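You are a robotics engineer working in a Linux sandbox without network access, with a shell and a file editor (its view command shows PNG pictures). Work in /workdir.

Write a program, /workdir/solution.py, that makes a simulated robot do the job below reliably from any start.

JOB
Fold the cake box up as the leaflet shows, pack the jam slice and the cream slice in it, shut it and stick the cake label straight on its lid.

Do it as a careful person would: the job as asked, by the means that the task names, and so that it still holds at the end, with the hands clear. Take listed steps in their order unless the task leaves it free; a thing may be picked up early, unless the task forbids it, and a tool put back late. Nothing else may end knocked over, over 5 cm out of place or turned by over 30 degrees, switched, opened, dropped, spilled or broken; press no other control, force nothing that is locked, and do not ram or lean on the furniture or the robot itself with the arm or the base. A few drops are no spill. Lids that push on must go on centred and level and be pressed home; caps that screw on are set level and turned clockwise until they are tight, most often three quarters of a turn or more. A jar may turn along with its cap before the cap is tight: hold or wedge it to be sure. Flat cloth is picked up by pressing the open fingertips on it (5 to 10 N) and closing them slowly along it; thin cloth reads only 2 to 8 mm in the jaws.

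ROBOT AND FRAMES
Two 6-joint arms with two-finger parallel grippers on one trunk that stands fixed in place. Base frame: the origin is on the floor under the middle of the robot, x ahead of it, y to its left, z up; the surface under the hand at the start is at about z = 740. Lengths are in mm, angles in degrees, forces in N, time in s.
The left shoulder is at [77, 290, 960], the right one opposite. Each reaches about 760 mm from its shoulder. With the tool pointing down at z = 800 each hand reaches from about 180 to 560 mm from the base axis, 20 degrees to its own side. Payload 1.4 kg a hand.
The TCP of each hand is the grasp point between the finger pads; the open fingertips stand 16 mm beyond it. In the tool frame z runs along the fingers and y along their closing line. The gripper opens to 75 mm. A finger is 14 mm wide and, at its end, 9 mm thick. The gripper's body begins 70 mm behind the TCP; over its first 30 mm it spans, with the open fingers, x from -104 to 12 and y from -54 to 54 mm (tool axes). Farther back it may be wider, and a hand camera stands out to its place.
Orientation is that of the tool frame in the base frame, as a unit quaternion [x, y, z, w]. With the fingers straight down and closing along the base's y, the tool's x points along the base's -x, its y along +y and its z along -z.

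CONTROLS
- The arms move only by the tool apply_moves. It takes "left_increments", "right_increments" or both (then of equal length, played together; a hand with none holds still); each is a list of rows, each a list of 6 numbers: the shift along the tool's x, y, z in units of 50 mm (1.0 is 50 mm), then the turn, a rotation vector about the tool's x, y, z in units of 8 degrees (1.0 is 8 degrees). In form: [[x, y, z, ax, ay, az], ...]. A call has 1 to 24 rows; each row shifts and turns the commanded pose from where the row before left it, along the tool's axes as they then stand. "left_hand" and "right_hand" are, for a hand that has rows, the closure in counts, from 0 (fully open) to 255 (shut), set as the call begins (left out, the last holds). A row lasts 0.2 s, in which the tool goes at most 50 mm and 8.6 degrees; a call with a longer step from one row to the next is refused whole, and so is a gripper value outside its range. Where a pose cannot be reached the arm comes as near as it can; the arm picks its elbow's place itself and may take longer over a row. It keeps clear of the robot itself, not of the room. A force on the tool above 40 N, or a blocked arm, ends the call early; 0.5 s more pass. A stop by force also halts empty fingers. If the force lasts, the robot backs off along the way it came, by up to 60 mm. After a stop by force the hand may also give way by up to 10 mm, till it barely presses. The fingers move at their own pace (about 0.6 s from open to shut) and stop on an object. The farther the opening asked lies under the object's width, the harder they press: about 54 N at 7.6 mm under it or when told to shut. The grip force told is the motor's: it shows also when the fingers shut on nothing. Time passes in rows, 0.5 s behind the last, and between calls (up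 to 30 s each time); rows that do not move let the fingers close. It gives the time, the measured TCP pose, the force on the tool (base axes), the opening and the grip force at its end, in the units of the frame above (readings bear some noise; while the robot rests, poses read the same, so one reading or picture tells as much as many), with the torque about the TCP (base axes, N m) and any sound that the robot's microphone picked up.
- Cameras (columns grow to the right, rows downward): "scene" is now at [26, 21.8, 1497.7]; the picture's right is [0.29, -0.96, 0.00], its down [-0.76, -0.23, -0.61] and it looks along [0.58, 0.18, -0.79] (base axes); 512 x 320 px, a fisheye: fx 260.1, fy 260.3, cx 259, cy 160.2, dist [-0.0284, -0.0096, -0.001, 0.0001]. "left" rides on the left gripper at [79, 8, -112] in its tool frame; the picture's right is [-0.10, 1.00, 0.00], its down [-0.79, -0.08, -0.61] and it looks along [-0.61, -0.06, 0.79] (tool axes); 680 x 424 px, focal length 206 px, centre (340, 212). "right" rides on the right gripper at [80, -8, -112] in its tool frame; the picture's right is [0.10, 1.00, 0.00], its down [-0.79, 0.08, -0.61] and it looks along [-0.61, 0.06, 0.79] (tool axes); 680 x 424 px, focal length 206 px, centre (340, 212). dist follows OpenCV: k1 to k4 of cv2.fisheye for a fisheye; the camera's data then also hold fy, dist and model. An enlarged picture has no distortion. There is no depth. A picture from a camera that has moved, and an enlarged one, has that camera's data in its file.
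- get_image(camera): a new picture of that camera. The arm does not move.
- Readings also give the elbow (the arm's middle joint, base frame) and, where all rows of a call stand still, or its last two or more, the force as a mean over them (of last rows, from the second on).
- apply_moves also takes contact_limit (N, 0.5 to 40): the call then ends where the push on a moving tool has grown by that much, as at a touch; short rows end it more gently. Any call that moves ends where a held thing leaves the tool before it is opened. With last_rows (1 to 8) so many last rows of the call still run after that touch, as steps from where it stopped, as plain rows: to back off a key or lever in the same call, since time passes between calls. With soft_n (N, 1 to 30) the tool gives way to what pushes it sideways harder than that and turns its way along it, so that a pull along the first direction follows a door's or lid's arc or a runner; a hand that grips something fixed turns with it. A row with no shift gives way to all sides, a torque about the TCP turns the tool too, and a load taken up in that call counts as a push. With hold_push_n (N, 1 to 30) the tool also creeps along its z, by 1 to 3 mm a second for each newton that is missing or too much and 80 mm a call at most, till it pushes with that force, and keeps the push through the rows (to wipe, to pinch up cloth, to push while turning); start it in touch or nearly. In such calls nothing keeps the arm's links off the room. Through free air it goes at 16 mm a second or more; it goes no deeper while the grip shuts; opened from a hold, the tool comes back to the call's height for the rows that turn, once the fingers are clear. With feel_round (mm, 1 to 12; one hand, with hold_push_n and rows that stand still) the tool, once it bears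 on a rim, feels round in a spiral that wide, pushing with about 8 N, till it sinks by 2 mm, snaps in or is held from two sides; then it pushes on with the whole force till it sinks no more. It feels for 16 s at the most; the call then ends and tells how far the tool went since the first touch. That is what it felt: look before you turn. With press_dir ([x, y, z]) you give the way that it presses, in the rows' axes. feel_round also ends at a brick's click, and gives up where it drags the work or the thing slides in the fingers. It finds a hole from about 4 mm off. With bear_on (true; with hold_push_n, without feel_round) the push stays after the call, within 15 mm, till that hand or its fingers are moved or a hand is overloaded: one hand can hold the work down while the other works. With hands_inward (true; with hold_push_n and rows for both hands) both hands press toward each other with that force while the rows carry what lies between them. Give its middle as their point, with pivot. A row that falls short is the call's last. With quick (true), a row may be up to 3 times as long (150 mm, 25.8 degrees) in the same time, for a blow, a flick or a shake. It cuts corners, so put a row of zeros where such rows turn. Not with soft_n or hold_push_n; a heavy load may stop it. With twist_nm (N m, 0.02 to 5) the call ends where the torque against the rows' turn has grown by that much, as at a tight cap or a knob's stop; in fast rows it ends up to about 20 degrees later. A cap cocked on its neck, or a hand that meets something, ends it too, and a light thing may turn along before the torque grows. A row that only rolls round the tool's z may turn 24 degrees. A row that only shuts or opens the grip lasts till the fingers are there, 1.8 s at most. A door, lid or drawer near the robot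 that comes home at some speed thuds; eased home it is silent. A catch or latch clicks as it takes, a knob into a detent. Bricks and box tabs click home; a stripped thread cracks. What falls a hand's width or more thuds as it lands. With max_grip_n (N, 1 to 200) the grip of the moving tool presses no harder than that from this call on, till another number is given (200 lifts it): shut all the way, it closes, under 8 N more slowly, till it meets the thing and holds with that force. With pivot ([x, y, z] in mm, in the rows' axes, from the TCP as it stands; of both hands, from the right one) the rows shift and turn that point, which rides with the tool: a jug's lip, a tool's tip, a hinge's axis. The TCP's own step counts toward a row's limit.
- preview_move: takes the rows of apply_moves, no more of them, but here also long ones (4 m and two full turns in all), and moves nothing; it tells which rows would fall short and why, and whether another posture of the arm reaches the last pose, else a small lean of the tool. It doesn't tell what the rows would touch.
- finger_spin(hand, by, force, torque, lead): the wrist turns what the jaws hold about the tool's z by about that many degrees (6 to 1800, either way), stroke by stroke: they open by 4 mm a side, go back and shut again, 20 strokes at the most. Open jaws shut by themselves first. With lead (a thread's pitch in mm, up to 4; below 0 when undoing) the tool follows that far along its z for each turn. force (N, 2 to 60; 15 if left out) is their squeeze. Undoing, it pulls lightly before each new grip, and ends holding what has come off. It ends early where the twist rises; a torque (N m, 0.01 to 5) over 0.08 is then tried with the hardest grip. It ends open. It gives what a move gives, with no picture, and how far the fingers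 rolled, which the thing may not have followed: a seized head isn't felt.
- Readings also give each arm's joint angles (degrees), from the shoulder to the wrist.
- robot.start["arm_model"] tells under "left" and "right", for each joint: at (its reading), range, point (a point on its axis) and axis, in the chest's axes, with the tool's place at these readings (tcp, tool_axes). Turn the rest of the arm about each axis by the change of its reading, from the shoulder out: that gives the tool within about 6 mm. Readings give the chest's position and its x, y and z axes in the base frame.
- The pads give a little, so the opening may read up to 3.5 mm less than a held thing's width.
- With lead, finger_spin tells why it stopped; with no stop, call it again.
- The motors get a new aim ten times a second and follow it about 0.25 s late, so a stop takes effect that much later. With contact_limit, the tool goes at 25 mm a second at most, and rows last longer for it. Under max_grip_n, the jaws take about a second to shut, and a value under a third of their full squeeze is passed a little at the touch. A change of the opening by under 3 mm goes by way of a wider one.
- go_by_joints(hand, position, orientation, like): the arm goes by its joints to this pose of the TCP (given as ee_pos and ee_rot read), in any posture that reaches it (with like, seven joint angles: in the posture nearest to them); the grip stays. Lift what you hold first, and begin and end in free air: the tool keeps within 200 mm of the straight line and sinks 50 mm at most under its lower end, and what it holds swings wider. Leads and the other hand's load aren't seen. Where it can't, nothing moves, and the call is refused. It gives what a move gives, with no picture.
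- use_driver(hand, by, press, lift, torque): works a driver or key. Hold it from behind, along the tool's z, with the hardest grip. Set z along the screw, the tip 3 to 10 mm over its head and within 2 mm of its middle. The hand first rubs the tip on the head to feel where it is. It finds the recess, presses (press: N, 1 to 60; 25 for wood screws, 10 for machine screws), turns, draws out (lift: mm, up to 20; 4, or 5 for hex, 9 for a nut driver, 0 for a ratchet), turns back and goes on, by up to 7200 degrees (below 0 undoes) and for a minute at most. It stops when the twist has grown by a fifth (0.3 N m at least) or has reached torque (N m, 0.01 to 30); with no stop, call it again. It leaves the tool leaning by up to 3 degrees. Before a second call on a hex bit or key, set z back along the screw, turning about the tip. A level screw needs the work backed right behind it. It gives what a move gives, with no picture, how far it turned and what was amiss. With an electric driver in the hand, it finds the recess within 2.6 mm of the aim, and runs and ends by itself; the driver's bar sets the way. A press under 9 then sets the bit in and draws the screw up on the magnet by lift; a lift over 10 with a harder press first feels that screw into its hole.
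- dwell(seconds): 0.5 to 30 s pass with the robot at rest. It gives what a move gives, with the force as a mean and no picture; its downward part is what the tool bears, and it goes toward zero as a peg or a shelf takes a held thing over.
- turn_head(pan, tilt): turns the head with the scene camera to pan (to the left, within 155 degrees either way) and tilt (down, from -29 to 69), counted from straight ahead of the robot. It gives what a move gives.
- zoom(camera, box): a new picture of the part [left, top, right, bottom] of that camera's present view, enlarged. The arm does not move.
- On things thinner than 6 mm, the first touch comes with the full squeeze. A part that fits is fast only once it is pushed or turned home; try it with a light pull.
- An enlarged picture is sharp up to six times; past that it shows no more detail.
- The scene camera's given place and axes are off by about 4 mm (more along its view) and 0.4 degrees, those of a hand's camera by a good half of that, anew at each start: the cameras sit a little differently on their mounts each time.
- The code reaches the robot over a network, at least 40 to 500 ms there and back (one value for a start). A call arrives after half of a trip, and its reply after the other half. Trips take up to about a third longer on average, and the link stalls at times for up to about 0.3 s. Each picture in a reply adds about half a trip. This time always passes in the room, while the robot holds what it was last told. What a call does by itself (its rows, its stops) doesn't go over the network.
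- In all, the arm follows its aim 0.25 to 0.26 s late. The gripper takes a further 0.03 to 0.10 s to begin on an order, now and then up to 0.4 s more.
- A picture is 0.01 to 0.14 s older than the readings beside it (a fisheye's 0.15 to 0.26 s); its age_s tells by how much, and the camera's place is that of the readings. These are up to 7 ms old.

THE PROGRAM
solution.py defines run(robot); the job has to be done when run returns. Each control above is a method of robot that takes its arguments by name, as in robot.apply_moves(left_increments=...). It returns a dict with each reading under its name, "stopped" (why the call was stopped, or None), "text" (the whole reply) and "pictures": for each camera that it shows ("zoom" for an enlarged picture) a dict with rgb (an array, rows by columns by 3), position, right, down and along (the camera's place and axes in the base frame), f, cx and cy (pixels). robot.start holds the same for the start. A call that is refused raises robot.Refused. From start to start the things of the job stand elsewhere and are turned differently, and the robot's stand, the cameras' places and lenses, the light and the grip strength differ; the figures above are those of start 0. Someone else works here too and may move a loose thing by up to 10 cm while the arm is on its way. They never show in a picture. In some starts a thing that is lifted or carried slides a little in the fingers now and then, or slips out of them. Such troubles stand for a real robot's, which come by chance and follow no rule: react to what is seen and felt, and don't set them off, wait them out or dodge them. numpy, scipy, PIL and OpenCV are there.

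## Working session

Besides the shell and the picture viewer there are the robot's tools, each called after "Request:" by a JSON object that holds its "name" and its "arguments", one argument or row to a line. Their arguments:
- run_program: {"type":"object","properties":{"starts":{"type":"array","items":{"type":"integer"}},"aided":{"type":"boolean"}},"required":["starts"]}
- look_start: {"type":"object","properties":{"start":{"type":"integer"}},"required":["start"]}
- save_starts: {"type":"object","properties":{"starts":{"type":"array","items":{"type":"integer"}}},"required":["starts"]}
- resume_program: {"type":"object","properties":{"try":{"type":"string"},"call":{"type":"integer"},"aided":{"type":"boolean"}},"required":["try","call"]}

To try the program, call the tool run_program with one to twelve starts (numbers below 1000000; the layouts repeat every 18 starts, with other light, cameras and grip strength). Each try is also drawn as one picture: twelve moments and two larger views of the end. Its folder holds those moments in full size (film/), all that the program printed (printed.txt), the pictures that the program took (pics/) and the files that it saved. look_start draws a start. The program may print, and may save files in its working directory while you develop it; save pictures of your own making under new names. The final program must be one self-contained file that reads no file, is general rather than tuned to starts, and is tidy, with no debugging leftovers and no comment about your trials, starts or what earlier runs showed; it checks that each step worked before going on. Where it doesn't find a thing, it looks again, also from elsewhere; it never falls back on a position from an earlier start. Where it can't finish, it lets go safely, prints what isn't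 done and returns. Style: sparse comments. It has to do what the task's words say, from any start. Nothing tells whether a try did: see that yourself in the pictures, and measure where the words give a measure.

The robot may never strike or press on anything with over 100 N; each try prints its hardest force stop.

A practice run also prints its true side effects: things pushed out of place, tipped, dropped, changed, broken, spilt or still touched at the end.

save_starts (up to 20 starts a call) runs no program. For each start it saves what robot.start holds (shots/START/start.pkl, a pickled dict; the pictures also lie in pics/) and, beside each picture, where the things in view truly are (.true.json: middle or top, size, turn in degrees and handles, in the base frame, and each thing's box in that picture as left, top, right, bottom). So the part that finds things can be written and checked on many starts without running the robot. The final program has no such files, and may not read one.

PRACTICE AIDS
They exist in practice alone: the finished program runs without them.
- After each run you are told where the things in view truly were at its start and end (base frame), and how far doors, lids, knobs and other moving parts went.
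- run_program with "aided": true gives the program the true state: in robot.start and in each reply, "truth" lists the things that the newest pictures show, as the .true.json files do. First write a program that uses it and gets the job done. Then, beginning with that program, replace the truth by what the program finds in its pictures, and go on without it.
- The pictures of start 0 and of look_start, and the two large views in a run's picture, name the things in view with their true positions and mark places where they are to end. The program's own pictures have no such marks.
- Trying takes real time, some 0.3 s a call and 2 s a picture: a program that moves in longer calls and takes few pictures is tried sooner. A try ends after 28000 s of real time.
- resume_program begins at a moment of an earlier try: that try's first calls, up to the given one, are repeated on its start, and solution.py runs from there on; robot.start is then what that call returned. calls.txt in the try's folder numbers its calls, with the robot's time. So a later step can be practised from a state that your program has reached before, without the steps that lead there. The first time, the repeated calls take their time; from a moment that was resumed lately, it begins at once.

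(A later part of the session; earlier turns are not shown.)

Request:
{"name": "run_program", "arguments": {
  "starts": [0,1,3,5,9,11,12,16],
  "aided": true
}}

```text
start 0: the program ran to its end; ended at 495 s after 305 calls; force stops 0; side effects: bx box is still touched; bx box left dust is still touched; bx box left back ear is still touched; bx box right side is still touched; bx box right inner is still touched; picture: runs/081_start0/film.png
truly, at the start (base frame, mm): cake box middle [426.0, -38.0, 741.0], turned -120.0 degrees; jam slice middle [343.0, 174.0, 753.0], turned -146.0 degrees; cake box inside top [430.0, -40.0, 742.0], turned -120.0 degrees; cream slice middle [386.0, 272.0, 753.0], turned -6.0 degrees; cake label middle [473.0, -425.0, 815.0], turned -106.0 degrees; cake box right wall top middle [357.0, -160.0, 741.0], turned to -0.0 degrees (shut 90.0, open 0.0); cake box right inner wall middle [343.0, -184.0, 741.0], turned to -0.0 degrees (shut 90.0, open 0.0); cake box right outer wall middle [371.0, -135.0, 741.0], turned to -0.0 degrees (shut 90.0, open 0.0); cake box right back ear middle [436.0, -162.0, 741.0], turned to 0.0 degrees (shut 90.0, open 0.0); cake box right front ear middle [314.0, -93.0, 741.0], turned to -0.0 degrees (shut 90.0, open 0.0); cake box left front ear middle [416.0, 86.0, 741.0], turned to -0.0 degrees (shut 90.0, open 0.0); cake box front wall middle [364.0, -2.0, 741.0], turned to 0.0 degrees (shut 90.0, open 0.0); cake box right lid wing middle [504.0, -193.0, 741.0], turned to 0.0 degrees (shut 90.0, open 0.0); cake box back wall middle [489.0, -73.0, 741.0], turned to -0.0 degrees (shut 90.0, open 0.0); cake box left outer wall middle [481.0, 60.0, 741.0], turned to -0.0 degrees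 (shut 90.0, open 0.0); cake box left wall top middle [495.0, 84.0, 741.0], turned to -0.0 degrees (shut 90.0, open 0.0)
truly, at the end (base frame, mm): cake box middle [365.0, -8.0, 741.0], turned -88.0 degrees; jam slice middle [423.0, 379.0, 753.0], turned -180.0 degrees; cake box inside top [369.0, -8.0, 742.0], turned -88.0 degrees; cream slice middle [494.0, 300.0, 753.0], turned 0.0 degrees; cake label middle [473.0, -425.0, 815.0], turned -106.0 degrees; cake box right front ear middle [340.0, -93.0, 767.0], turned to 89.4 degrees (shut 90.0, open 0.0); cake box right outer wall middle [369.0, -94.0, 767.0], turned to 89.6 degrees (shut 90.0, open 0.0); cake box right inner wall middle [368.0, -89.0, 768.0], turned to 95.7 degrees (shut 90.0, open 0.0); cake box left back ear middle [410.0, 97.0, 765.0], turned to -12.4 degrees (shut 90.0, open 0.0); cake box right wall top middle [369.0, -92.0, 793.0], turned to 84.8 degrees (shut 90.0, open 0.0); cake box left lid wing middle [439.0, 62.0, 829.0], turned to 123.5 degrees (shut 90.0, open 0.0); cake box left inner wall middle [359.0, 134.0, 772.0], turned to 3.6 degrees (shut 90.0, open 0.0); cake box left outer wall middle [360.0, 104.0, 741.0], turned to 1.1 degrees (shut 90.0, open 0.0); cake box left wall top middle [359.0, 130.0, 744.0], turned to 77.7 degrees (shut 90.0, open 0.0); cake box front wall middle [317.0, -10.0, 767.0], turned to 85.2 degrees (shut 90.0, open 0.0); cake box back wall middle [410.0, -6.0, 767.0], turned to 91.5 degrees (shut 90.0, open 0.0)
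truly, parts that move: cake box right wall top turns from 90 (shut) to 0 (open) degrees: -0 at the start, -0 to 148.9 on the way, 84.8 at the end; cake box right inner wall turns from 90 (shut) to 0 (open) degrees: -0 at the start, -0.4 to 106.8 on the way, 95.7 at the end; cake box right outer wall turns from 90 (shut) to 0 (open) degrees: -0 at the start, -0.6 to 90.3 on the way, 89.6 at the end; cake box right back ear turns from 90 (shut) to 0 (open) degrees: 0 at the start, -31.7 to 172 on the way, 89.4 at the end; cake box right front ear turns from 90 (shut) to 0 (open) degrees: -0 at the start, -54.6 to 172 on the way, 89.4 at the end; cake box left front ear turns from 90 (shut) to 0 (open) degrees: -0 at the start, -54.6 to 0.1 on the way, -34 at the end; cake box front wall turns from 90 (shut) to 0 (open) degrees: 0 at the start, 0 to 158 on the way, 85.2 at the end; cake box right lid wing turns from 90 (shut) to 0 (open) degrees: 0 at the start, 0 to 172 on the way, 100.4 at the end
305 RuntimeError('no click') main:675 rest:678 tray:681 side:508

start 1: the program ran to its end; ended at 108 s after 68 calls; force stops 0; side effects: none; picture: runs/081_start1/film.png
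truly, at the start (base frame, mm): cake box middle [476.0, -134.0, 741.0], turned -90.0 degrees; jam slice middle [411.0, 244.0, 753.0], turned 110.0 degrees; cake box inside top [480.0, -134.0, 742.0], turned -90.0 degrees; cream slice middle [523.0, 289.0, 753.0], turned -120.0 degrees; cake label middle [497.0, -486.0, 815.0], turned -68.0 degrees; cake box front wall middle [404.0, -134.0, 741.0], turned to 0.0 degrees (shut 90.0, open 0.0); cake box right front ear middle [406.0, -237.0, 741.0], turned to -0.0 degrees (shut 90.0, open 0.0); cake box left front ear middle [405.0, -31.0, 741.0], turned to -0.0 degrees (shut 90.0, open 0.0); cake box right outer wall middle [477.0, -246.0, 741.0], turned to -0.0 degrees (shut 90.0, open 0.0); cake box right wall top middle [477.0, -274.0, 741.0], turned to -0.0 degrees (shut 90.0, open 0.0); cake box left outer wall middle [475.0, -22.0, 741.0], turned to -0.0 degrees (shut 90.0, open 0.0); cake box right inner wall middle [477.0, -302.0, 741.0], turned to -0.0 degrees (shut 90.0, open 0.0); cake box left wall top middle [475.0, 6.0, 741.0], turned to -0.0 degrees (shut 90.0, open 0.0); cake box left inner wall middle [474.0, 34.0, 741.0], turned to -0.0 degrees (shut 90.0, open 0.0); cake box back wall middle [548.0, -133.0, 741.0], turned to -0.0 degrees (shut 90.0, open 0.0); cake box right back ear middle [547.0, -236.0, 741.0], turned to 0.0 degrees (shut 90.0, open 0.0)
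truly, at the end (base frame, mm): cake box middle [476.0, -134.0, 741.0], turned -90.0 degrees; jam slice middle [402.0, 329.0, 753.0], turned 180.0 degrees; cake box inside top [480.0, -134.0, 742.0], turned -90.0 degrees; cream slice middle [523.0, 289.0, 753.0], turned -120.0 degrees; cake label middle [497.0, -486.0, 815.0], turned -68.0 degrees; cake box right front ear middle [406.0, -237.0, 741.0], turned to -0.0 degrees (shut 90.0, open 0.0); cake box right wall top middle [477.0, -274.0, 741.0], turned to -0.0 degrees (shut 90.0, open 0.0); cake box right inner wall middle [477.0, -302.0, 741.0], turned to -0.0 degrees (shut 90.0, open 0.0); cake box right outer wall middle [477.0, -246.0, 741.0], turned to 0.0 degrees (shut 90.0, open 0.0); cake box front wall middle [404.0, -134.0, 741.0], turned to 0.0 degrees (shut 90.0, open 0.0); cake box right back ear middle [547.0, -236.0, 741.0], turned to 0.0 degrees (shut 90.0, open 0.0); cake box left front ear middle [405.0, -31.0, 741.0], turned to 0.1 degrees (shut 90.0, open 0.0); label feeder middle [541.0, -467.0, 777.0], turned -68.0 degrees; cake box back wall middle [548.0, -133.0, 741.0], turned to 0.0 degrees (shut 90.0, open 0.0); cake box left inner wall middle [474.0, 34.0, 743.0], turned to 2.7 degrees (shut 90.0, open 0.0); cake box left outer wall middle [475.0, -22.0, 741.0], turned to -0.0 degrees (shut 90.0, open 0.0)
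truly, parts that move: cake box front wall turns from 90 (shut) to 0 (open) degrees: 0 at the start, 0 to 0 on the way, 0 at the end; cake box right front ear turns from 90 (shut) to 0 (open) degrees: -0 at the start, -0 to -0 on the way, -0 at the end; cake box left front ear turns from 90 (shut) to 0 (open) degrees: -0 at the start, -0 to 0.1 on the way, 0.1 at the end; cake box right outer wall turns from 90 (shut) to 0 (open) degrees: -0 at the start, -0 to -0 on the way, 0 at the end; cake box right wall top turns from 90 (shut) to 0 (open) degrees: -0 at the start, -0 to -0 on the way, -0 at the end; cake box left outer wall turns from 90 (shut) to 0 (open) degrees: -0 at the start, -0 to -0 on the way, -0 at the end; cake box right inner wall turns from 90 (shut) to 0 (open) degrees: -0 at the start, -0 to -0 on the way, -0 at the end; cake box left wall top turns from 90 (shut) to 0 (open) degrees: -0 at the start, -0 to 15.1 on the way, 1.2 at the end
68 RuntimeError('lwt=1.2009999999999998') main:675 prepare:669 need:523

start 3: the program ran to its end; ended at 458 s after 303 calls; force stops 0; side effects: bx box right front ear is still touched; bx box right back ear is still touched; bx box left back ear is still touched; bx box right inner is still touched; picture: runs/081_start3/film.png
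truly, at the start (base frame, mm): cake box middle [407.0, -41.0, 741.0], turned -89.0 degrees; jam slice middle [354.0, 199.0, 753.0], turned -63.0 degrees; cake box inside top [411.0, -41.0, 742.0], turned -89.0 degrees; cream slice middle [621.0, 228.0, 753.0], turned -139.0 degrees; cake label middle [468.0, -371.0, 815.0], turned -108.0 degrees; cake box right front ear middle [339.0, -145.0, 741.0], turned to -0.0 degrees (shut 90.0, open 0.0); cake box left front ear middle [335.0, 61.0, 741.0], turned to -0.0 degrees (shut 90.0, open 0.0); cake box right outer wall middle [409.0, -153.0, 741.0], turned to -0.0 degrees (shut 90.0, open 0.0); cake box right wall top middle [409.0, -181.0, 741.0], turned to -0.0 degrees (shut 90.0, open 0.0); cake box front wall middle [335.0, -42.0, 741.0], turned to 0.0 degrees (shut 90.0, open 0.0); cake box right inner wall middle [410.0, -209.0, 741.0], turned to -0.0 degrees (shut 90.0, open 0.0); cake box left outer wall middle [405.0, 71.0, 741.0], turned to -0.0 degrees (shut 90.0, open 0.0); cake box left wall top middle [405.0, 99.0, 741.0], turned to -0.0 degrees (shut 90.0, open 0.0); cake box left inner wall middle [404.0, 127.0, 741.0], turned to -0.0 degrees (shut 90.0, open 0.0); cake box right back ear middle [479.0, -143.0, 741.0], turned to 0.0 degrees (shut 90.0, open 0.0); cake box left back ear middle [475.0, 63.0, 741.0], turned to 0.0 degrees (shut 90.0, open 0.0)
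truly, at the end (base frame, mm): cake box middle [350.0, -15.0, 741.0], turned -86.0 degrees; jam slice middle [400.0, 329.0, 753.0], turned 1.0 degrees; cake box inside top [354.0, -14.0, 742.0], turned -86.0 degrees; cream slice middle [503.0, 330.0, 753.0], turned -180.0 degrees; cake label middle [468.0, -371.0, 815.0], turned -108.0 degrees; cake box right front ear middle [327.0, -101.0, 767.0], turned to 87.7 degrees (shut 90.0, open 0.0); cake box left back ear middle [393.0, 91.0, 765.0], turned to -8.9 degrees (shut 90.0, open 0.0); cake box right inner wall middle [357.0, -123.0, 743.0], turned to 33.9 degrees (shut 90.0, open 0.0); cake box right outer wall middle [358.0, -126.0, 741.0], turned to 0.1 degrees (shut 90.0, open 0.0); cake box right back ear middle [383.0, -97.0, 766.0], turned to 87.5 degrees (shut 90.0, open 0.0); cake box right wall top middle [359.0, -150.0, 742.0], turned to 147.0 degrees (shut 90.0, open 0.0); cake box left inner wall middle [341.0, 130.0, 771.0], turned to 0.8 degrees (shut 90.0, open 0.0); cake box left wall top middle [341.0, 123.0, 744.0], turned to 73.6 degrees (shut 90.0, open 0.0); cake box left outer wall middle [343.0, 97.0, 742.0], turned to 1.1 degrees (shut 90.0, open 0.0); cake box left lid wing middle [428.0, 65.0, 827.0], turned to 99.7 degrees (shut 90.0, open 0.0); cake box front wall middle [302.0, -18.0, 766.0], turned to 85.0 degrees (shut 90.0, open 0.0)
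truly, parts that move: cake box right front ear turns from 90 (shut) to 0 (open) degrees: -0 at the start, -46.9 to 172 on the way, 87.7 at the end; cake box left front ear turns from 90 (shut) to 0 (open) degrees: -0 at the start, -46.9 to 0.1 on the way, -30.7 at the end; cake box right outer wall turns from 90 (shut) to 0 (open) degrees: -0 at the start, -0.7 to 52.2 on the way, 0.1 at the end; cake box right wall top turns from 90 (shut) to 0 (open) degrees: -0 at the start, -0 to 155.8 on the way, 147 at the end; cake box front wall turns from 90 (shut) to 0 (open) degrees: 0 at the start, 0 to 155.9 on the way, 85 at the end; cake box right inner wall turns from 90 (shut) to 0 (open) degrees: -0 at the start, -2.2 to 37.6 on the way, 33.9 at the end; cake box left outer wall turns from 90 (shut) to 0 (open) degrees: -0 at the start, -0.2 to 1.4 on the way, 1.1 at the end; cake box left wall top turns from 90 (shut) to 0 (open) degrees: -0 at the start, -0 to 147.5 on the way, 73.6 at the end
303 RuntimeError('no click') main:675 rest:678 tray:681 side:508

start 5: the program ran to its end; ended at 397 s after 249 calls; force stops 0; side effects: bx box front is still touched; picture: runs/081_start5/film.png
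truly, at the start (base frame, mm): cake box middle [320.0, -40.0, 741.0], turned -117.0 degrees; jam slice middle [238.0, 159.0, 753.0], turned -88.0 degrees; cake box inside top [323.0, -42.0, 742.0], turned -117.0 degrees; cream slice middle [375.0, 386.0, 753.0], turned 69.0 degrees; cake label middle [353.0, -340.0, 815.0], turned -98.0 degrees; cake box left inner wall middle [397.0, 109.0, 741.0], turned to -0.0 degrees (shut 90.0, open 0.0); cake box left wall top middle [384.0, 85.0, 741.0], turned to -0.0 degrees (shut 90.0, open 0.0); cake box left front ear middle [305.0, 84.0, 741.0], turned to -0.0 degrees (shut 90.0, open 0.0); cake box left outer wall middle [371.0, 60.0, 741.0], turned to -0.0 degrees (shut 90.0, open 0.0); cake box right back ear middle [335.0, -164.0, 741.0], turned to 0.0 degrees (shut 90.0, open 0.0); cake box right outer wall middle [269.0, -139.0, 741.0], turned to -0.0 degrees (shut 90.0, open 0.0); cake box right wall top middle [256.0, -165.0, 741.0], turned to -0.0 degrees (shut 90.0, open 0.0); cake box left back ear middle [430.0, 20.0, 741.0], turned to 0.0 degrees (shut 90.0, open 0.0); cake box right inner wall middle [243.0, -189.0, 741.0], turned to -0.0 degrees (shut 90.0, open 0.0); cake box back wall middle [384.0, -73.0, 741.0], turned to -0.0 degrees (shut 90.0, open 0.0); cake box right lid wing middle [403.0, -192.0, 741.0], turned to 0.0 degrees (shut 90.0, open 0.0)
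truly, at the end (base frame, mm): cake box middle [317.0, 325.0, 841.0], turned -1.0 degrees; jam slice middle [468.0, 385.0, 753.0], turned -23.0 degrees; cake label middle [353.0, -340.0, 815.0], turned -98.0 degrees; cake box left front ear middle [259.0, 274.0, 935.0], turned to -33.2 degrees (shut 90.0, open 0.0); cake box front wall middle [342.0, 283.0, 879.0], turned to 65.1 degrees (shut 90.0, open 0.0); cake box left outer wall middle [225.0, 327.0, 905.0], turned to 0.1 degrees (shut 90.0, open 0.0); cake box left inner wall middle [214.0, 340.0, 945.0], turned to 1.0 degrees (shut 90.0, open 0.0); cake box left wall top middle [205.0, 328.0, 922.0], turned to 77.5 degrees (shut 90.0, open 0.0); cake box left back ear middle [228.0, 390.0, 891.0], turned to -12.6 degrees (shut 90.0, open 0.0); cake box back wall middle [315.0, 388.0, 837.0], turned to 60.6 degrees (shut 90.0, open 0.0); cake box right front ear middle [419.0, 298.0, 824.0], turned to 57.4 degrees (shut 90.0, open 0.0); cake box right back ear middle [392.0, 373.0, 802.0], turned to 89.8 degrees (shut 90.0, open 0.0); cake box left lid wing middle [263.0, 459.0, 889.0], turned to 99.9 degrees (shut 90.0, open 0.0); cake box right outer wall middle [409.0, 323.0, 778.0], turned to 1.0 degrees (shut 90.0, open 0.0); cake box lid middle [314.0, 450.0, 833.0], turned to -59.9 degrees (shut 90.0, open 0.0); label feeder middle [401.0, -347.0, 777.0], turned -98.0 degrees
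truly, parts that move: cake box left inner wall turns from 90 (shut) to 0 (open) degrees: -0 at the start, -1 to 14.9 on the way, 1 at the end; cake box left wall top turns from 90 (shut) to 0 (open) degrees: -0 at the start, -0 to 145.1 on the way, 77.5 at the end; cake box left front ear turns from 90 (shut) to 0 (open) degrees: -0 at the start, -47.1 to 0.2 on the way, -33.2 at the end; cake box left outer wall turns from 90 (shut) to 0 (open) degrees: -0 at the start, -0 to 0.1 on the way, 0.1 at the end; cake box right back ear turns from 90 (shut) to 0 (open) degrees: 0 at the start, -17.7 to 172 on the way, 89.8 at the end; cake box right outer wall turns from 90 (shut) to 0 (open) degrees: -0 at the start, -0.1 to 1 on the way, 1 at the end; cake box right wall top turns from 90 (shut) to 0 (open) degrees: -0 at the start, -0 to 148.1 on the way, 77.3 at the end; cake box left back ear turns from 90 (shut) to 0 (open) degrees: 0 at the start, -35.6 to 0.3 on the way, -12.6 at the end
249 RuntimeError('rfe=57.8') main:675 rest:678 tray:680 need:523

start 9: the program ran to its end; ended at 386 s after 257 calls; force stops 0; side effects: bx box front is still touched; picture: runs/081_start9/film.png
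truly, at the start (base frame, mm): cake box middle [426.0, -101.0, 741.0], turned -87.0 degrees; jam slice middle [325.0, 173.0, 753.0], turned 31.0 degrees; cake box inside top [430.0, -101.0, 742.0], turned -87.0 degrees; cream slice middle [491.0, 178.0, 753.0], turned 36.0 degrees; cake label middle [411.0, -347.0, 815.0], turned -123.0 degrees; cake box right front ear middle [361.0, -208.0, 741.0], turned to -0.0 degrees (shut 90.0, open 0.0); cake box front wall middle [354.0, -105.0, 741.0], turned to 0.0 degrees (shut 90.0, open 0.0); cake box right outer wall middle [432.0, -213.0, 741.0], turned to 0.0 degrees (shut 90.0, open 0.0); cake box right wall top middle [433.0, -241.0, 741.0], turned to -0.0 degrees (shut 90.0, open 0.0); cake box left inner wall middle [417.0, 67.0, 741.0], turned to -0.0 degrees (shut 90.0, open 0.0); cake box right inner wall middle [435.0, -269.0, 741.0], turned to -0.0 degrees (shut 90.0, open 0.0); cake box left front ear middle [350.0, -2.0, 741.0], turned to -0.0 degrees (shut 90.0, open 0.0); cake box left wall top middle [419.0, 39.0, 741.0], turned to -0.0 degrees (shut 90.0, open 0.0); cake box right back ear middle [502.0, -200.0, 741.0], turned to 0.0 degrees (shut 90.0, open 0.0); cake box left outer wall middle [420.0, 11.0, 741.0], turned to 0.0 degrees (shut 90.0, open 0.0); cake box back wall middle [498.0, -97.0, 741.0], turned to -0.0 degrees (shut 90.0, open 0.0)
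truly, at the end (base frame, mm): cake box middle [313.0, 323.0, 839.0], turned -2.0 degrees; cream slice middle [501.0, 331.0, 753.0], turned -41.0 degrees; cake label middle [411.0, -347.0, 815.0], turned -123.0 degrees; cake box left front ear middle [257.0, 274.0, 935.0], turned to -32.8 degrees (shut 90.0, open 0.0); cake box front wall middle [339.0, 283.0, 877.0], turned to 63.0 degrees (shut 90.0, open 0.0); cake box left outer wall middle [222.0, 325.0, 904.0], turned to 0.1 degrees (shut 90.0, open 0.0); cake box left inner wall middle [211.0, 340.0, 943.0], turned to 2.5 degrees (shut 90.0, open 0.0); cake box left wall top middle [201.0, 327.0, 921.0], turned to 76.0 degrees (shut 90.0, open 0.0); cake box left back ear middle [223.0, 389.0, 887.0], turned to -15.6 degrees (shut 90.0, open 0.0); cake box back wall middle [309.0, 386.0, 832.0], turned to 60.9 degrees (shut 90.0, open 0.0); cake box right front ear middle [422.0, 284.0, 816.0], turned to 8.6 degrees (shut 90.0, open 0.0); cake box right back ear middle [386.0, 371.0, 796.0], turned to 89.5 degrees (shut 90.0, open 0.0); cake box left lid wing middle [256.0, 458.0, 883.0], turned to 99.6 degrees (shut 90.0, open 0.0); cake box right outer wall middle [404.0, 321.0, 774.0], turned to 1.1 degrees (shut 90.0, open 0.0); cake box lid middle [307.0, 448.0, 826.0], turned to -59.2 degrees (shut 90.0, open 0.0); cake box right wall top middle [427.0, 322.0, 760.0], turned to 74.0 degrees (shut 90.0, open 0.0)
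truly, parts that move: cake box right front ear turns from 90 (shut) to 0 (open) degrees: -0 at the start, -52 to 42.7 on the way, 8.6 at the end; cake box front wall turns from 90 (shut) to 0 (open) degrees: 0 at the start, 0 to 157 on the way, 63 at the end; cake box right outer wall turns from 90 (shut) to 0 (open) degrees: 0 at the start, -0.1 to 1.1 on the way, 1.1 at the end; cake box right wall top turns from 90 (shut) to 0 (open) degrees: -0 at the start, -0 to 145.6 on the way, 74 at the end; cake box left inner wall turns from 90 (shut) to 0 (open) degrees: -0 at the start, -0.8 to 15.4 on the way, 2.5 at the end; cake box right inner wall turns from 90 (shut) to 0 (open) degrees: -0 at the start, -0 to 18.5 on the way, 5.1 at the end; cake box left front ear turns from 90 (shut) to 0 (open) degrees: -0 at the start, -52 to 0.1 on the way, -32.8 at the end; cake box left wall top turns from 90 (shut) to 0 (open) degrees: -0 at the start, -0 to 149.8 on the way, 76 at the end
257 RuntimeError('rfe=8.9') main:675 rest:678 tray:680 need:523

start 11: the program ran to its end; ended at 393 s after 225 calls; force stops 0; side effects: none; picture: runs/081_start11/film.png
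truly, at the start (base frame, mm): cake box middle [463.0, -60.0, 741.0], turned 103.0 degrees; jam slice middle [464.0, 190.0, 753.0], turned -115.0 degrees; cake box inside top [459.0, -61.0, 742.0], turned 103.0 degrees; cream slice middle [286.0, 113.0, 753.0], turned 99.0 degrees; cake label middle [452.0, -402.0, 815.0], turned -86.0 degrees; cake box left lid wing middle [345.0, -187.0, 741.0], turned to 0.0 degrees (shut 90.0, open 0.0); cake box right back ear middle [371.0, 24.0, 741.0], turned to 0.0 degrees (shut 90.0, open 0.0); cake box left back ear middle [418.0, -176.0, 741.0], turned to 0.0 degrees (shut 90.0, open 0.0); cake box right lid wing middle [301.0, 1.0, 741.0], turned to 0.0 degrees (shut 90.0, open 0.0); cake box right inner wall middle [425.0, 103.0, 741.0], turned to -0.0 degrees (shut 90.0, open 0.0); cake box right wall top middle [431.0, 76.0, 741.0], turned to -0.0 degrees (shut 90.0, open 0.0); cake box lid middle [324.0, -92.0, 741.0], turned to -0.0 degrees (shut 90.0, open 0.0); cake box tuck flap middle [258.0, -108.0, 741.0], turned to -0.0 degrees (shut 90.0, open 0.0); cake box right outer wall middle [438.0, 49.0, 741.0], turned to -0.0 degrees (shut 90.0, open 0.0); cake box back wall middle [393.0, -77.0, 741.0], turned to -0.0 degrees (shut 90.0, open 0.0); cake box left outer wall middle [488.0, -169.0, 741.0], turned to -0.0 degrees (shut 90.0, open 0.0)
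truly, at the end (base frame, mm): cake box middle [356.0, -71.0, 741.0], turned -1.0 degrees; jam slice middle [500.0, 315.0, 753.0], turned 0.0 degrees; cake box inside top [356.0, -67.0, 742.0], turned -1.0 degrees; cream slice middle [400.0, 351.0, 753.0], turned -180.0 degrees; cake label middle [452.0, -402.0, 815.0], turned -86.0 degrees; cake box tuck flap middle [358.0, 90.0, 833.0], turned to 44.5 degrees (shut 90.0, open 0.0); cake box front wall middle [355.0, -142.0, 746.0], turned to 11.8 degrees (shut 90.0, open 0.0); cake box left front ear middle [252.0, -139.0, 746.0], turned to 0.5 degrees (shut 90.0, open 0.0); cake box left lid wing middle [283.0, 32.0, 820.0], turned to 98.2 degrees (shut 90.0, open 0.0); label feeder middle [500.0, -398.0, 777.0], turned -86.0 degrees; cake box right front ear middle [458.0, -142.0, 746.0], turned to 0.6 degrees (shut 90.0, open 0.0); cake box left inner wall middle [213.0, -69.0, 771.0], turned to 5.1 degrees (shut 90.0, open 0.0); cake box lid middle [357.0, 35.0, 802.0], turned to -56.9 degrees (shut 90.0, open 0.0); cake box left outer wall middle [244.0, -69.0, 741.0], turned to 0.9 degrees (shut 90.0, open 0.0); cake box left wall top middle [217.0, -69.0, 744.0], turned to 74.6 degrees (shut 90.0, open 0.0); cake box right lid wing middle [431.0, 30.0, 820.0], turned to 100.6 degrees (shut 90.0, open 0.0)
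truly, parts that move: cake box left lid wing turns from 90 (shut) to 0 (open) degrees: 0 at the start, 0 to 172 on the way, 98.2 at the end; cake box right back ear turns from 90 (shut) to 0 (open) degrees: 0 at the start, -11.7 to 0.3 on the way, -11.7 at the end; cake box left back ear turns from 90 (shut) to 0 (open) degrees: 0 at the start, -29.1 to 0.4 on the way, -11.7 at the end; cake box right lid wing turns from 90 (shut) to 0 (open) degrees: 0 at the start, 0 to 172 on the way, 100.6 at the end; cake box right inner wall turns from 90 (shut) to 0 (open) degrees: -0 at the start, -1.5 to 14.8 on the way, 1.2 at the end; cake box right wall top turns from 90 (shut) to 0 (open) degrees: -0 at the start, -0 to 149.7 on the way, 77.5 at the end; cake box lid turns from 90 (shut) to 0 (open) degrees: -0 at the start, -124.3 to 7.8 on the way, -56.9 at the end; cake box tuck flap turns from 90 (shut) to 0 (open) degrees: -0 at the start, -0 to 115 on the way, 44.5 at the end
225 RuntimeError('fw=11.8') main:675 rest:677 need:523

start 12: the program ran to its end; ended at 493 s after 330 calls; force stops 0; side effects: bx box front is still touched; picture: runs/081_start12/film.png
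truly, at the start (base frame, mm): cake box middle [348.0, -58.0, 741.0], turned -117.0 degrees; jam slice middle [409.0, 214.0, 753.0], turned -17.0 degrees; cake box inside top [352.0, -59.0, 742.0], turned -117.0 degrees; cream slice middle [520.0, 174.0, 753.0], turned 35.0 degrees; cake label middle [346.0, -393.0, 815.0], turned -117.0 degrees; cake box right back ear middle [364.0, -181.0, 741.0], turned to 0.0 degrees (shut 90.0, open 0.0); cake box right lid wing middle [432.0, -209.0, 741.0], turned to 0.0 degrees (shut 90.0, open 0.0); cake box right wall top middle [284.0, -182.0, 741.0], turned to -0.0 degrees (shut 90.0, open 0.0); cake box right inner wall middle [272.0, -207.0, 741.0], turned to -0.0 degrees (shut 90.0, open 0.0); cake box right outer wall middle [297.0, -157.0, 741.0], turned to -0.0 degrees (shut 90.0, open 0.0); label feeder middle [388.0, -415.0, 777.0], turned -117.0 degrees; cake box back wall middle [413.0, -90.0, 741.0], turned to -0.0 degrees (shut 90.0, open 0.0); cake box lid middle [476.0, -123.0, 741.0], turned to -0.0 degrees (shut 90.0, open 0.0); cake box left front ear middle [333.0, 66.0, 741.0], turned to -0.0 degrees (shut 90.0, open 0.0); cake box right front ear middle [239.0, -117.0, 741.0], turned to -0.0 degrees (shut 90.0, open 0.0); cake box left wall top middle [412.0, 67.0, 741.0], turned to -0.0 degrees (shut 90.0, open 0.0)
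truly, at the end (base frame, mm): cake box middle [328.0, -297.0, 849.0], turned -172.0 degrees; jam slice middle [399.0, 328.0, 753.0], turned 0.0 degrees; cake box inside top [328.0, -301.0, 849.0], turned -172.0 degrees; cream slice middle [502.0, 330.0, 753.0], turned 0.0 degrees; cake label middle [346.0, -393.0, 815.0], turned -117.0 degrees; cake box right front ear middle [274.0, -284.0, 922.0], turned to 89.3 degrees (shut 90.0, open 0.0); cake box right inner wall middle [277.0, -311.0, 917.0], turned to 90.5 degrees (shut 90.0, open 0.0); cake box front wall middle [342.0, -254.0, 878.0], turned to 87.1 degrees (shut 90.0, open 0.0); cake box right wall top middle [290.0, -315.0, 939.0], turned to 88.7 degrees (shut 90.0, open 0.0); cake box right outer wall middle [273.0, -311.0, 919.0], turned to 89.4 degrees (shut 90.0, open 0.0); cake box right back ear middle [276.0, -340.0, 913.0], turned to 89.3 degrees (shut 90.0, open 0.0); cake box back wall middle [344.0, -350.0, 861.0], turned to 82.4 degrees (shut 90.0, open 0.0); cake box left front ear middle [410.0, -264.0, 826.0], turned to 88.6 degrees (shut 90.0, open 0.0); cake box right lid wing middle [315.0, -408.0, 942.0], turned to 92.0 degrees (shut 90.0, open 0.0); cake box lid middle [366.0, -401.0, 882.0], turned to -67.2 degrees (shut 90.0, open 0.0); cake box left back ear middle [421.0, -323.0, 809.0], turned to 51.1 degrees (shut 90.0, open 0.0)
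truly, parts that move: cake box right back ear turns from 90 (shut) to 0 (open) degrees: 0 at the start, -10.3 to 172 on the way, 89.3 at the end; cake box right lid wing turns from 90 (shut) to 0 (open) degrees: 0 at the start, 0 to 172 on the way, 92 at the end; cake box right wall top turns from 90 (shut) to 0 (open) degrees: -0 at the start, -0 to 146.9 on the way, 88.7 at the end; cake box right inner wall turns from 90 (shut) to 0 (open) degrees: -0 at the start, -1.2 to 92.1 on the way, 90.5 at the end; cake box right outer wall turns from 90 (shut) to 0 (open) degrees: -0 at the start, -0.5 to 90.5 on the way, 89.4 at the end; cake box back wall turns from 90 (shut) to 0 (open) degrees: -0 at the start, -0.2 to 150 on the way, 82.4 at the end; cake box lid turns from 90 (shut) to 0 (open) degrees: -0 at the start, -122.7 to 8.4 on the way, -67.2 at the end; cake box left front ear turns from 90 (shut) to 0 (open) degrees: -0 at the start, -46.4 to 172 on the way, 88.6 at the end
330 RuntimeError('lbe=51.3') main:675 rest:678 tray:682 need:523

start 16: the program ran to its end; ended at 499 s after 248 calls; force stops 0; side effects: bx box front is still touched; picture: runs/081_start16/film.png
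truly, at the start (base frame, mm): cake box middle [403.0, 99.0, 741.0], turned -80.0 degrees; jam slice middle [377.0, 354.0, 753.0], turned 61.0 degrees; cake box inside top [407.0, 100.0, 742.0], turned -80.0 degrees; cream slice middle [541.0, 383.0, 753.0], turned 16.0 degrees; cake label middle [378.0, -337.0, 815.0], turned -83.0 degrees; cake box right front ear middle [353.0, -15.0, 741.0], turned to -0.0 degrees (shut 90.0, open 0.0); cake box front wall middle [333.0, 86.0, 741.0], turned to 0.0 degrees (shut 90.0, open 0.0); cake box right wall top middle [428.0, -39.0, 741.0], turned to -0.0 degrees (shut 90.0, open 0.0); cake box right outer wall middle [423.0, -11.0, 741.0], turned to -0.0 degrees (shut 90.0, open 0.0); cake box right inner wall middle [433.0, -66.0, 741.0], turned to -0.0 degrees (shut 90.0, open 0.0); cake box left inner wall middle [373.0, 264.0, 741.0], turned to -0.0 degrees (shut 90.0, open 0.0); cake box left front ear middle [316.0, 188.0, 741.0], turned to -0.0 degrees (shut 90.0, open 0.0); cake box left wall top middle [378.0, 237.0, 741.0], turned to -0.0 degrees (shut 90.0, open 0.0); cake box left outer wall middle [383.0, 209.0, 741.0], turned to -0.0 degrees (shut 90.0, open 0.0); cake box left back ear middle [454.0, 213.0, 741.0], turned to 0.0 degrees (shut 90.0, open 0.0); cake box right back ear middle [491.0, 10.0, 741.0], turned to 0.0 degrees (shut 90.0, open 0.0)
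truly, at the end (base frame, mm): cake box middle [321.0, 326.0, 847.0], turned -1.0 degrees; cream slice middle [541.0, 383.0, 753.0], turned 16.0 degrees; cake label middle [378.0, -337.0, 815.0], turned -83.0 degrees; cake box left front ear middle [257.0, 273.0, 934.0], turned to -31.8 degrees (shut 90.0, open 0.0); cake box front wall middle [342.0, 283.0, 882.0], turned to 71.9 degrees (shut 90.0, open 0.0); cake box left outer wall middle [227.0, 327.0, 907.0], turned to 0.2 degrees (shut 90.0, open 0.0); cake box left inner wall middle [217.0, 337.0, 947.0], turned to 6.9 degrees (shut 90.0, open 0.0); cake box left wall top middle [206.0, 328.0, 923.0], turned to 78.0 degrees (shut 90.0, open 0.0); cake box left back ear middle [230.0, 395.0, 893.0], turned to -18.2 degrees (shut 90.0, open 0.0); cake box back wall middle [320.0, 393.0, 844.0], turned to 42.5 degrees (shut 90.0, open 0.0); cake box right front ear middle [428.0, 278.0, 826.0], turned to -12.3 degrees (shut 90.0, open 0.0); cake box right outer wall middle [416.0, 325.0, 788.0], turned to 0.9 degrees (shut 90.0, open 0.0); cake box left lid wing middle [257.0, 465.0, 881.0], turned to 100.9 degrees (shut 90.0, open 0.0); cake box lid middle [311.0, 453.0, 830.0], turned to -60.6 degrees (shut 90.0, open 0.0); label feeder middle [426.0, -331.0, 777.0], turned -83.0 degrees; cake box right back ear middle [401.0, 394.0, 783.0], turned to -24.6 degrees (shut 90.0, open 0.0)
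truly, parts that move: cake box right front ear turns from 90 (shut) to 0 (open) degrees: -0 at the start, -41.2 to -0 on the way, -12.3 at the end; cake box front wall turns from 90 (shut) to 0 (open) degrees: 0 at the start, 0 to 154 on the way, 71.9 at the end; cake box right wall top turns from 90 (shut) to 0 (open) degrees: -0 at the start, -0 to 146.3 on the way, 62.7 at the end; cake box right outer wall turns from 90 (shut) to 0 (open) degrees: -0 at the start, -0.4 to 6.7 on the way, 0.9 at the end; cake box right inner wall turns from 90 (shut) to 0 (open) degrees: -0 at the start, -0 to 16.3 on the way, 2.2 at the end; cake box left inner wall turns from 90 (shut) to 0 (open) degrees: -0 at the start, -0 to 19.3 on the way, 6.9 at the end; cake box left front ear turns from 90 (shut) to 0 (open) degrees: -0 at the start, -41.2 to 0.1 on the way, -31.8 at the end; cake box left wall top turns from 90 (shut) to 0 (open) degrees: -0 at the start, -0 to 143.9 on the way, 78 at the end
248 RuntimeError('rfe=-12.3') main:675 rest:678 tray:680 need:523
```

```bash
cd /workdir; for s in 0 3 12; do echo == $s; sed -n '/ held /,/Traceback/p' runs/081_start$s/log.txt | cut -c1-135 | sed 's/  */ /g; s/\[ /[/g; s/\.0 / /g' | grep -v "stopped in row"; done
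```

```text
== 0
234 377 held fw=91 bw=77 | 361 -12 -90 [-49 -45 28] [2 5 -11]
239 383 at bw=77? rbe=-29 rlw=140 l=-68 | 361 -12 -90 [93 100 20] [1 -9 -2]
240 386 90 bw=79 rbe=91 rlw=101 l=-68? | 361 -12 -90 1 [93 27 24] [-2 0 1]
241 389 170 bw=57 rbe=172 rlw=101 l=-62 | 362 -12 -90 1 [57 51 20] [0 0 -1]
244 392 ear bw=57? rbe=91 rlw=101? l=-61? | 362 -12 -90 1 [118 13 78] [8 -10 2]
249 397 at fw=91 rfe=-34 | 362 -12 -90 1 [88 -76 27] [2 -2 -1]
250 400 90 fw=92 rfe=89 | 364 -11 -89 1 [94 -14 26] [0 -1 0]
251 403 170 fw=91 rfe=172 | 362 -12 -90 1 [67 -33 28] [-3 -3 -1]
254 406 ear fw=91 rfe=90 | 362 -12 -90 1 [119 -45 82] [1 -3 1]
262 418 pull fw=92 bw=67 rfe=90 rbe=91 row=52 rwt=50 riw=-0 | 362 -13 -90 1 [113 -5 67] [-1 -1 1]
268 424 free fw=92 bw=67 rfe=90 rbe=91 row=23 rwt=75 riw=2 | 362 -13 -90 1 [150 -5 8] [2 -2 0]
269 428 75 fw=91 bw=75 rfe=90 rbe=91 row=87 rwt=75 riw=2 | 362 -13 -90 [90 3 44] [3 -4 0]
270 430 tilt fw=91 bw=75? rfe=90 rbe=91 row=86 rwt=75 riw=2 | 362 -13 -90 [92 -2 42] [0 -3 -2]
272 435 down fw=91 bw=76 rfe=92 rbe=89 row=88 rwt=74 riw=68 | 362 -12 -90 [90 -7 4] [3 -2 -9]
274 438 28 fw=91 bw=76 rfe=92 rbe=93 row=90 rwt=71 riw=85 | 363 -12 -90 [87 -6 4] [5 -5 -3]
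275 439 18 fw=91 bw=76 rfe=92 rbe=92 row=90 rwt=70 riw=98 | 363 -11 -90 [87 -6 4] [4 -3 -3]
286 454 ear held fw=85 bw=77? lbe=-10 llw=120 | 364 -7 -89 [-101 52 36] [-1 5 -5]
287 457 upright fw=85 bw=77? lbe=-9 llw=116 | 364 -7 -89 [-101 48 35] [-2 -4 -14]
287 457 18 fw=85 bw=77? rfe=89 rbe=89 row=89 rwt=86 riw=82 | 364 -7 -89 [84 -5 4] [3 -3 -3]
288 458 11 fw=85 bw=77? rfe=90 rbe=90 row=90 rwt=75 riw=98 | 364 -7 -89 [83 -5 4] [6 -6 -2]
291 463 pinch fw=85 bw=77? rfe=89 rbe=89 row=90 rwt=73 riw=107 | 365 -7 -88 [83 -5 12] [2 -2 1]
 gap 6.2 8.9
292 468 slide fw=85 bw=77? rfe=89 rbe=89 row=90 rwt=76 riw=104 | 365 -7 -88 [83 -7 3] [3 -1 -13]
295 471 pinch fw=85 bw=77? rfe=89 rbe=89 row=90 rwt=75 riw=105 | 365 -7 -88 1 [83 -5 12] [3 -3 1]
 gap 6.5 6.8
296 476 slide fw=85 bw=77? rfe=89 rbe=89 row=90 rwt=78 riw=102 | 365 -7 -88 [85 -8 3] [0 2 -16]
299 480 pinch fw=85 bw=77? rfe=89 rbe=89 row=90 rwt=79 riw=101 | 365 -8 -88 1 [84 -5 11] [3 -3 1]
 gap 5.9 54.0
300 484 slide fw=85 bw=77? rfe=89 rbe=89 row=90 rwt=81 riw=99 | 365 -8 -88 [85 -6 3] [0 1 -12]
303 489 pinch fw=85 bw=77? rfe=89 rbe=89 row=90 rwt=82 riw=98 | 365 -8 -88 1 [85 -6 11] [0 1 1]
 gap 6.7 9.1
304 493 slide fw=85 bw=77? rfe=89 rbe=89 row=90 rwt=85 riw=96 | 365 -8 -88 [86 -9 3] [1 -1 -15]
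Traceback (most recent call last):
== 3
234 351 held fw=91 bw=72 | 359 -16 -89 [-48 -46 28] [1 4 -11]
239 356 at bw=72? rbe=-14 rlw=104 l=-55? | 359 -16 -89 [106 90 18] [-1 2 -2]
240 360 90 bw=76 rbe=90 rlw=100 l=-55? | 359 -16 -89 [92 26 26] [-2 1 1]
241 362 170 bw=54 rbe=172 rlw=100 l=-58 | 360 -16 -89 [56 51 21] [-3 4 -2]
244 366 ear bw=54? rbe=91 rlw=100? l=-58? | 360 -16 -89 [119 16 80] [5 -8 1]
249 370 at fw=92 rfe=-31 | 360 -16 -89 [89 -79 27] [-1 3 -2]
250 373 90 fw=92 rfe=88 | 360 -16 -89 [93 -17 27] [-4 4 -2]
251 375 170 fw=91 rfe=172 | 358 -17 -90 [68 -36 27] [-3 -2 -1]
254 378 ear fw=91 rfe=89 | 359 -17 -90 [123 -49 81] [-4 2 1]
262 388 pull fw=92 bw=58? rfe=89 rbe=90 row=52 rwt=49 riw=0 | 359 -17 -90 [112 -8 68] [-7 7 1]
268 394 free fw=93 bw=58? rfe=95 rbe=92 row=22 rwt=75 riw=3 | 359 -16 -89 [157 5 27] [-7 5 -16]
269 397 75 fw=92 bw=62 rfe=93 rbe=93 row=34 rwt=115 riw=5 | 359 -15 -89 [99 4 47] [-2 1 -2]
270 399 tilt fw=92 bw=62? rfe=92 rbe=93 row=33 rwt=122 riw=-2 | 359 -15 -89 [101 4 46] [-7 0 -10]
272 404 down fw=92 bw=70 rfe=106 rbe=91 row=-0 rwt=156 riw=24 | 359 -14 -89 [97 -6 5] [0 0 -10]
273 406 28 fw=92 bw=70 rfe=106 rbe=91 row=0 rwt=156 riw=24 | 360 -13 -89 [94 -4 6] [1 -1 -5]
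274 407 18 fw=92 bw=70 rfe=100 rbe=91 row=0 rwt=144 riw=36 | 360 -13 -89 [88 -2 6] [1 0 -4]
285 421 ear held fw=92 bw=71? lbe=-10 llw=100 | 359 -13 -88 [-115 50 19] [2 3 0]
286 424 upright fw=91 bw=71? lbe=-9 llw=100 | 355 -12 -86 [-119 37 19] [2 -4 -8]
286 424 18 fw=91 bw=71? rfe=100 rbe=91 row=0 rwt=145 riw=36 | 355 -12 -86 [91 -5 6] [1 0 -4]
287 425 11 fw=86 bw=71? rfe=98 rbe=91 row=-0 rwt=144 riw=38 | 355 -14 -85 [86 -2 6] [1 0 -3]
289 428 pinch fw=84 bw=71? rfe=88 rbe=89 row=1 rwt=145 riw=36 | 354 -13 -86 1 [87 -11 11] [3 -2 1]
 gap 1.4 32.6
290 432 slide fw=85 bw=71? rfe=88 rbe=89 row=1 rwt=147 riw=34 | 353 -13 -86 [88 -12 5] [2 -2 -16]
293 435 pinch fw=84 bw=71? rfe=88 rbe=89 row=1 rwt=147 riw=34 | 353 -14 -86 1 [87 -8 11] [1 -2 2]
 gap 1.3 50.8
294 441 slide fw=85 bw=71? rfe=88 rbe=88 row=0 rwt=147 riw=34 | 352 -14 -86 [89 -11 5] [1 0 -18]
297 444 pinch fw=84 bw=71? rfe=88 rbe=89 row=1 rwt=147 riw=34 | 352 -15 -86 1 [88 -10 11] [2 -2 1]
 gap 1.9 6.2
298 449 slide fw=85 bw=71? rfe=88 rbe=88 row=0 rwt=147 riw=34 | 352 -14 -86 [89 -9 5] [0 1 -13]
301 452 pinch fw=84 bw=71? rfe=88 rbe=88 row=1 rwt=147 riw=34 | 351 -15 -86 1 [88 -10 10] [2 -1 2]
 gap 1.4 23.2
302 456 slide fw=85 bw=71? rfe=88 rbe=88 row=0 rwt=147 riw=34 | 350 -15 -86 [89 -12 5] [0 1 -17]
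Traceback (most recent call last):
== 12
234 354 held fw=91 bw=71 | 360 -13 -91 [-49 -47 27] [3 8 -10]
239 360 at bw=71? rbe=-10 rlw=102 l=-55? | 360 -13 -90 [107 89 17] [0 -7 -2]
240 364 90 bw=77 rbe=92 rlw=100 l=-55? | 360 -13 -90 2 [92 27 28] [-2 0 -1]
241 366 170 bw=54 rbe=172 rlw=100 l=-57 | 360 -12 -90 [56 51 21] [-2 2 -3]
244 370 ear bw=55? rbe=90 rlw=100? l=-57? | 360 -12 -90 [118 14 82] [3 -2 -1]
249 374 at fw=91 rfe=-31 | 360 -12 -90 [91 -76 28] [-1 0 -2]
250 377 90 fw=92 rfe=94 | 362 -11 -89 [91 -16 28] [-4 3 -2]
251 379 170 fw=91 rfe=172 | 359 -12 -91 [65 -35 29] [-3 -1 -1]
254 382 ear fw=91 rfe=90 | 360 -12 -91 [117 -46 82] [0 -2 1]
262 393 pull fw=91 bw=56? rfe=90 rbe=90 row=54 rwt=49 riw=-1 | 359 -13 -91 [112 -7 69] [-3 2 0]
268 399 free fw=92 bw=56? rfe=91 rbe=90 row=24 rwt=74 riw=2 | 359 -12 -91 [151 -3 9] [-1 -1 -1]
269 402 75 fw=92 bw=56 rfe=91 rbe=90 row=85 rwt=74 riw=2 | 360 -12 -90 [91 3 45] [-4 1 -1]
270 405 tilt fw=92 bw=57 rfe=91 rbe=90 row=88 rwt=74 riw=2 | 360 -12 -90 [91 -3 42] [0 -1 -2]
272 409 down fw=92 bw=58 rfe=91 rbe=89 row=88 rwt=82 riw=61 | 360 -12 -90 [89 -8 3] [1 -1 -9]
274 412 28 fw=91 bw=60 rfe=92 rbe=92 row=90 rwt=92 riw=65 | 361 -12 -90 [87 -7 4] [1 -1 -3]
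275 414 18 fw=92 bw=60 rfe=93 rbe=90 row=90 rwt=86 riw=81 | 361 -11 -90 [87 -6 4] [2 -1 -3]
286 428 ear held fw=84 bw=60? lbe=-8 llw=100 | 361 -10 -90 4 [-116 52 21] [-1 -8 -2]
287 431 upright fw=85 bw=60? lbe=-13 llw=100 | 355 -9 -85 [-122 34 17] [1 -8 -8]
287 431 18 fw=85 bw=60? rfe=92 rbe=91 row=90 rwt=82 riw=86 | 355 -9 -85 [87 -7 7] [0 0 -5]
289 432 11 fw=84 bw=60? rfe=90 rbe=90 row=90 rwt=88 riw=92 | 355 -9 -85 [89 -6 4] [0 0 -3]
 [290] ['heard: click']
291 436 pinch fw=84 bw=60? rfe=90 rbe=90 row=90 rwt=89 riw=92 | 352 -10 -86 1 [87 -12 7] [-1 -1 3]
 gap 7.2 6.5
292 440 slide fw=84 bw=60? rfe=90 rbe=90 row=90 rwt=89 riw=92 | 351 -10 -87 [88 -14 2] [0 0 -14]
296 444 side fw=84? bw=60? rfe=90 rbe=90 row=90 rwt=89 riw=91 | 352 -10 -86 [123 -8 87] [1 -1 2]
[301] [361.0, -23.0, 741.0] -83 0 {'lfe': -28, 'liw': 2, 'low': 0, 'lwt': 68, 'rbe': 89, 'rfe': 89, 'riw': 90, 'rlw': 92, 'row': 89,
308 461 held fw=91 bw=91 | 365 -23 -84 [45 -45 27] [-1 9 -8]
313 466 at bw=91? lbe=-11 llw=103 l=-67? | 365 -23 -85 [-107 78 28] [0 0 -1]
314 470 90 bw=91? lbe=90 llw=103? l=-67? | 365 -23 -85 [-92 20 16] [3 1 2]
315 472 170 bw=91? lbe=95 llw=103? l=-67? | 373 -30 -88 [-82 36 17] [10 7 -6]
318 476 ear bw=91? lbe=51 llw=103? l=-67? | 372 -30 -87 [-119 3 73] [-2 -1 4]
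323 481 at fw=92 lfe=-29 | 372 -29 -87 [-91 -76 25] [1 2 0]
324 483 90 fw=92 lfe=97 | 372 -29 -87 [-93 -16 26] [3 2 0]
325 486 170 fw=91 lfe=172 | 370 -28 -86 [-67 -36 26] [6 2 0]
328 489 ear fw=91 lfe=89 | 370 -28 -86 [-119 -46 79] [0 0 3]
Traceback (most recent call last):
```

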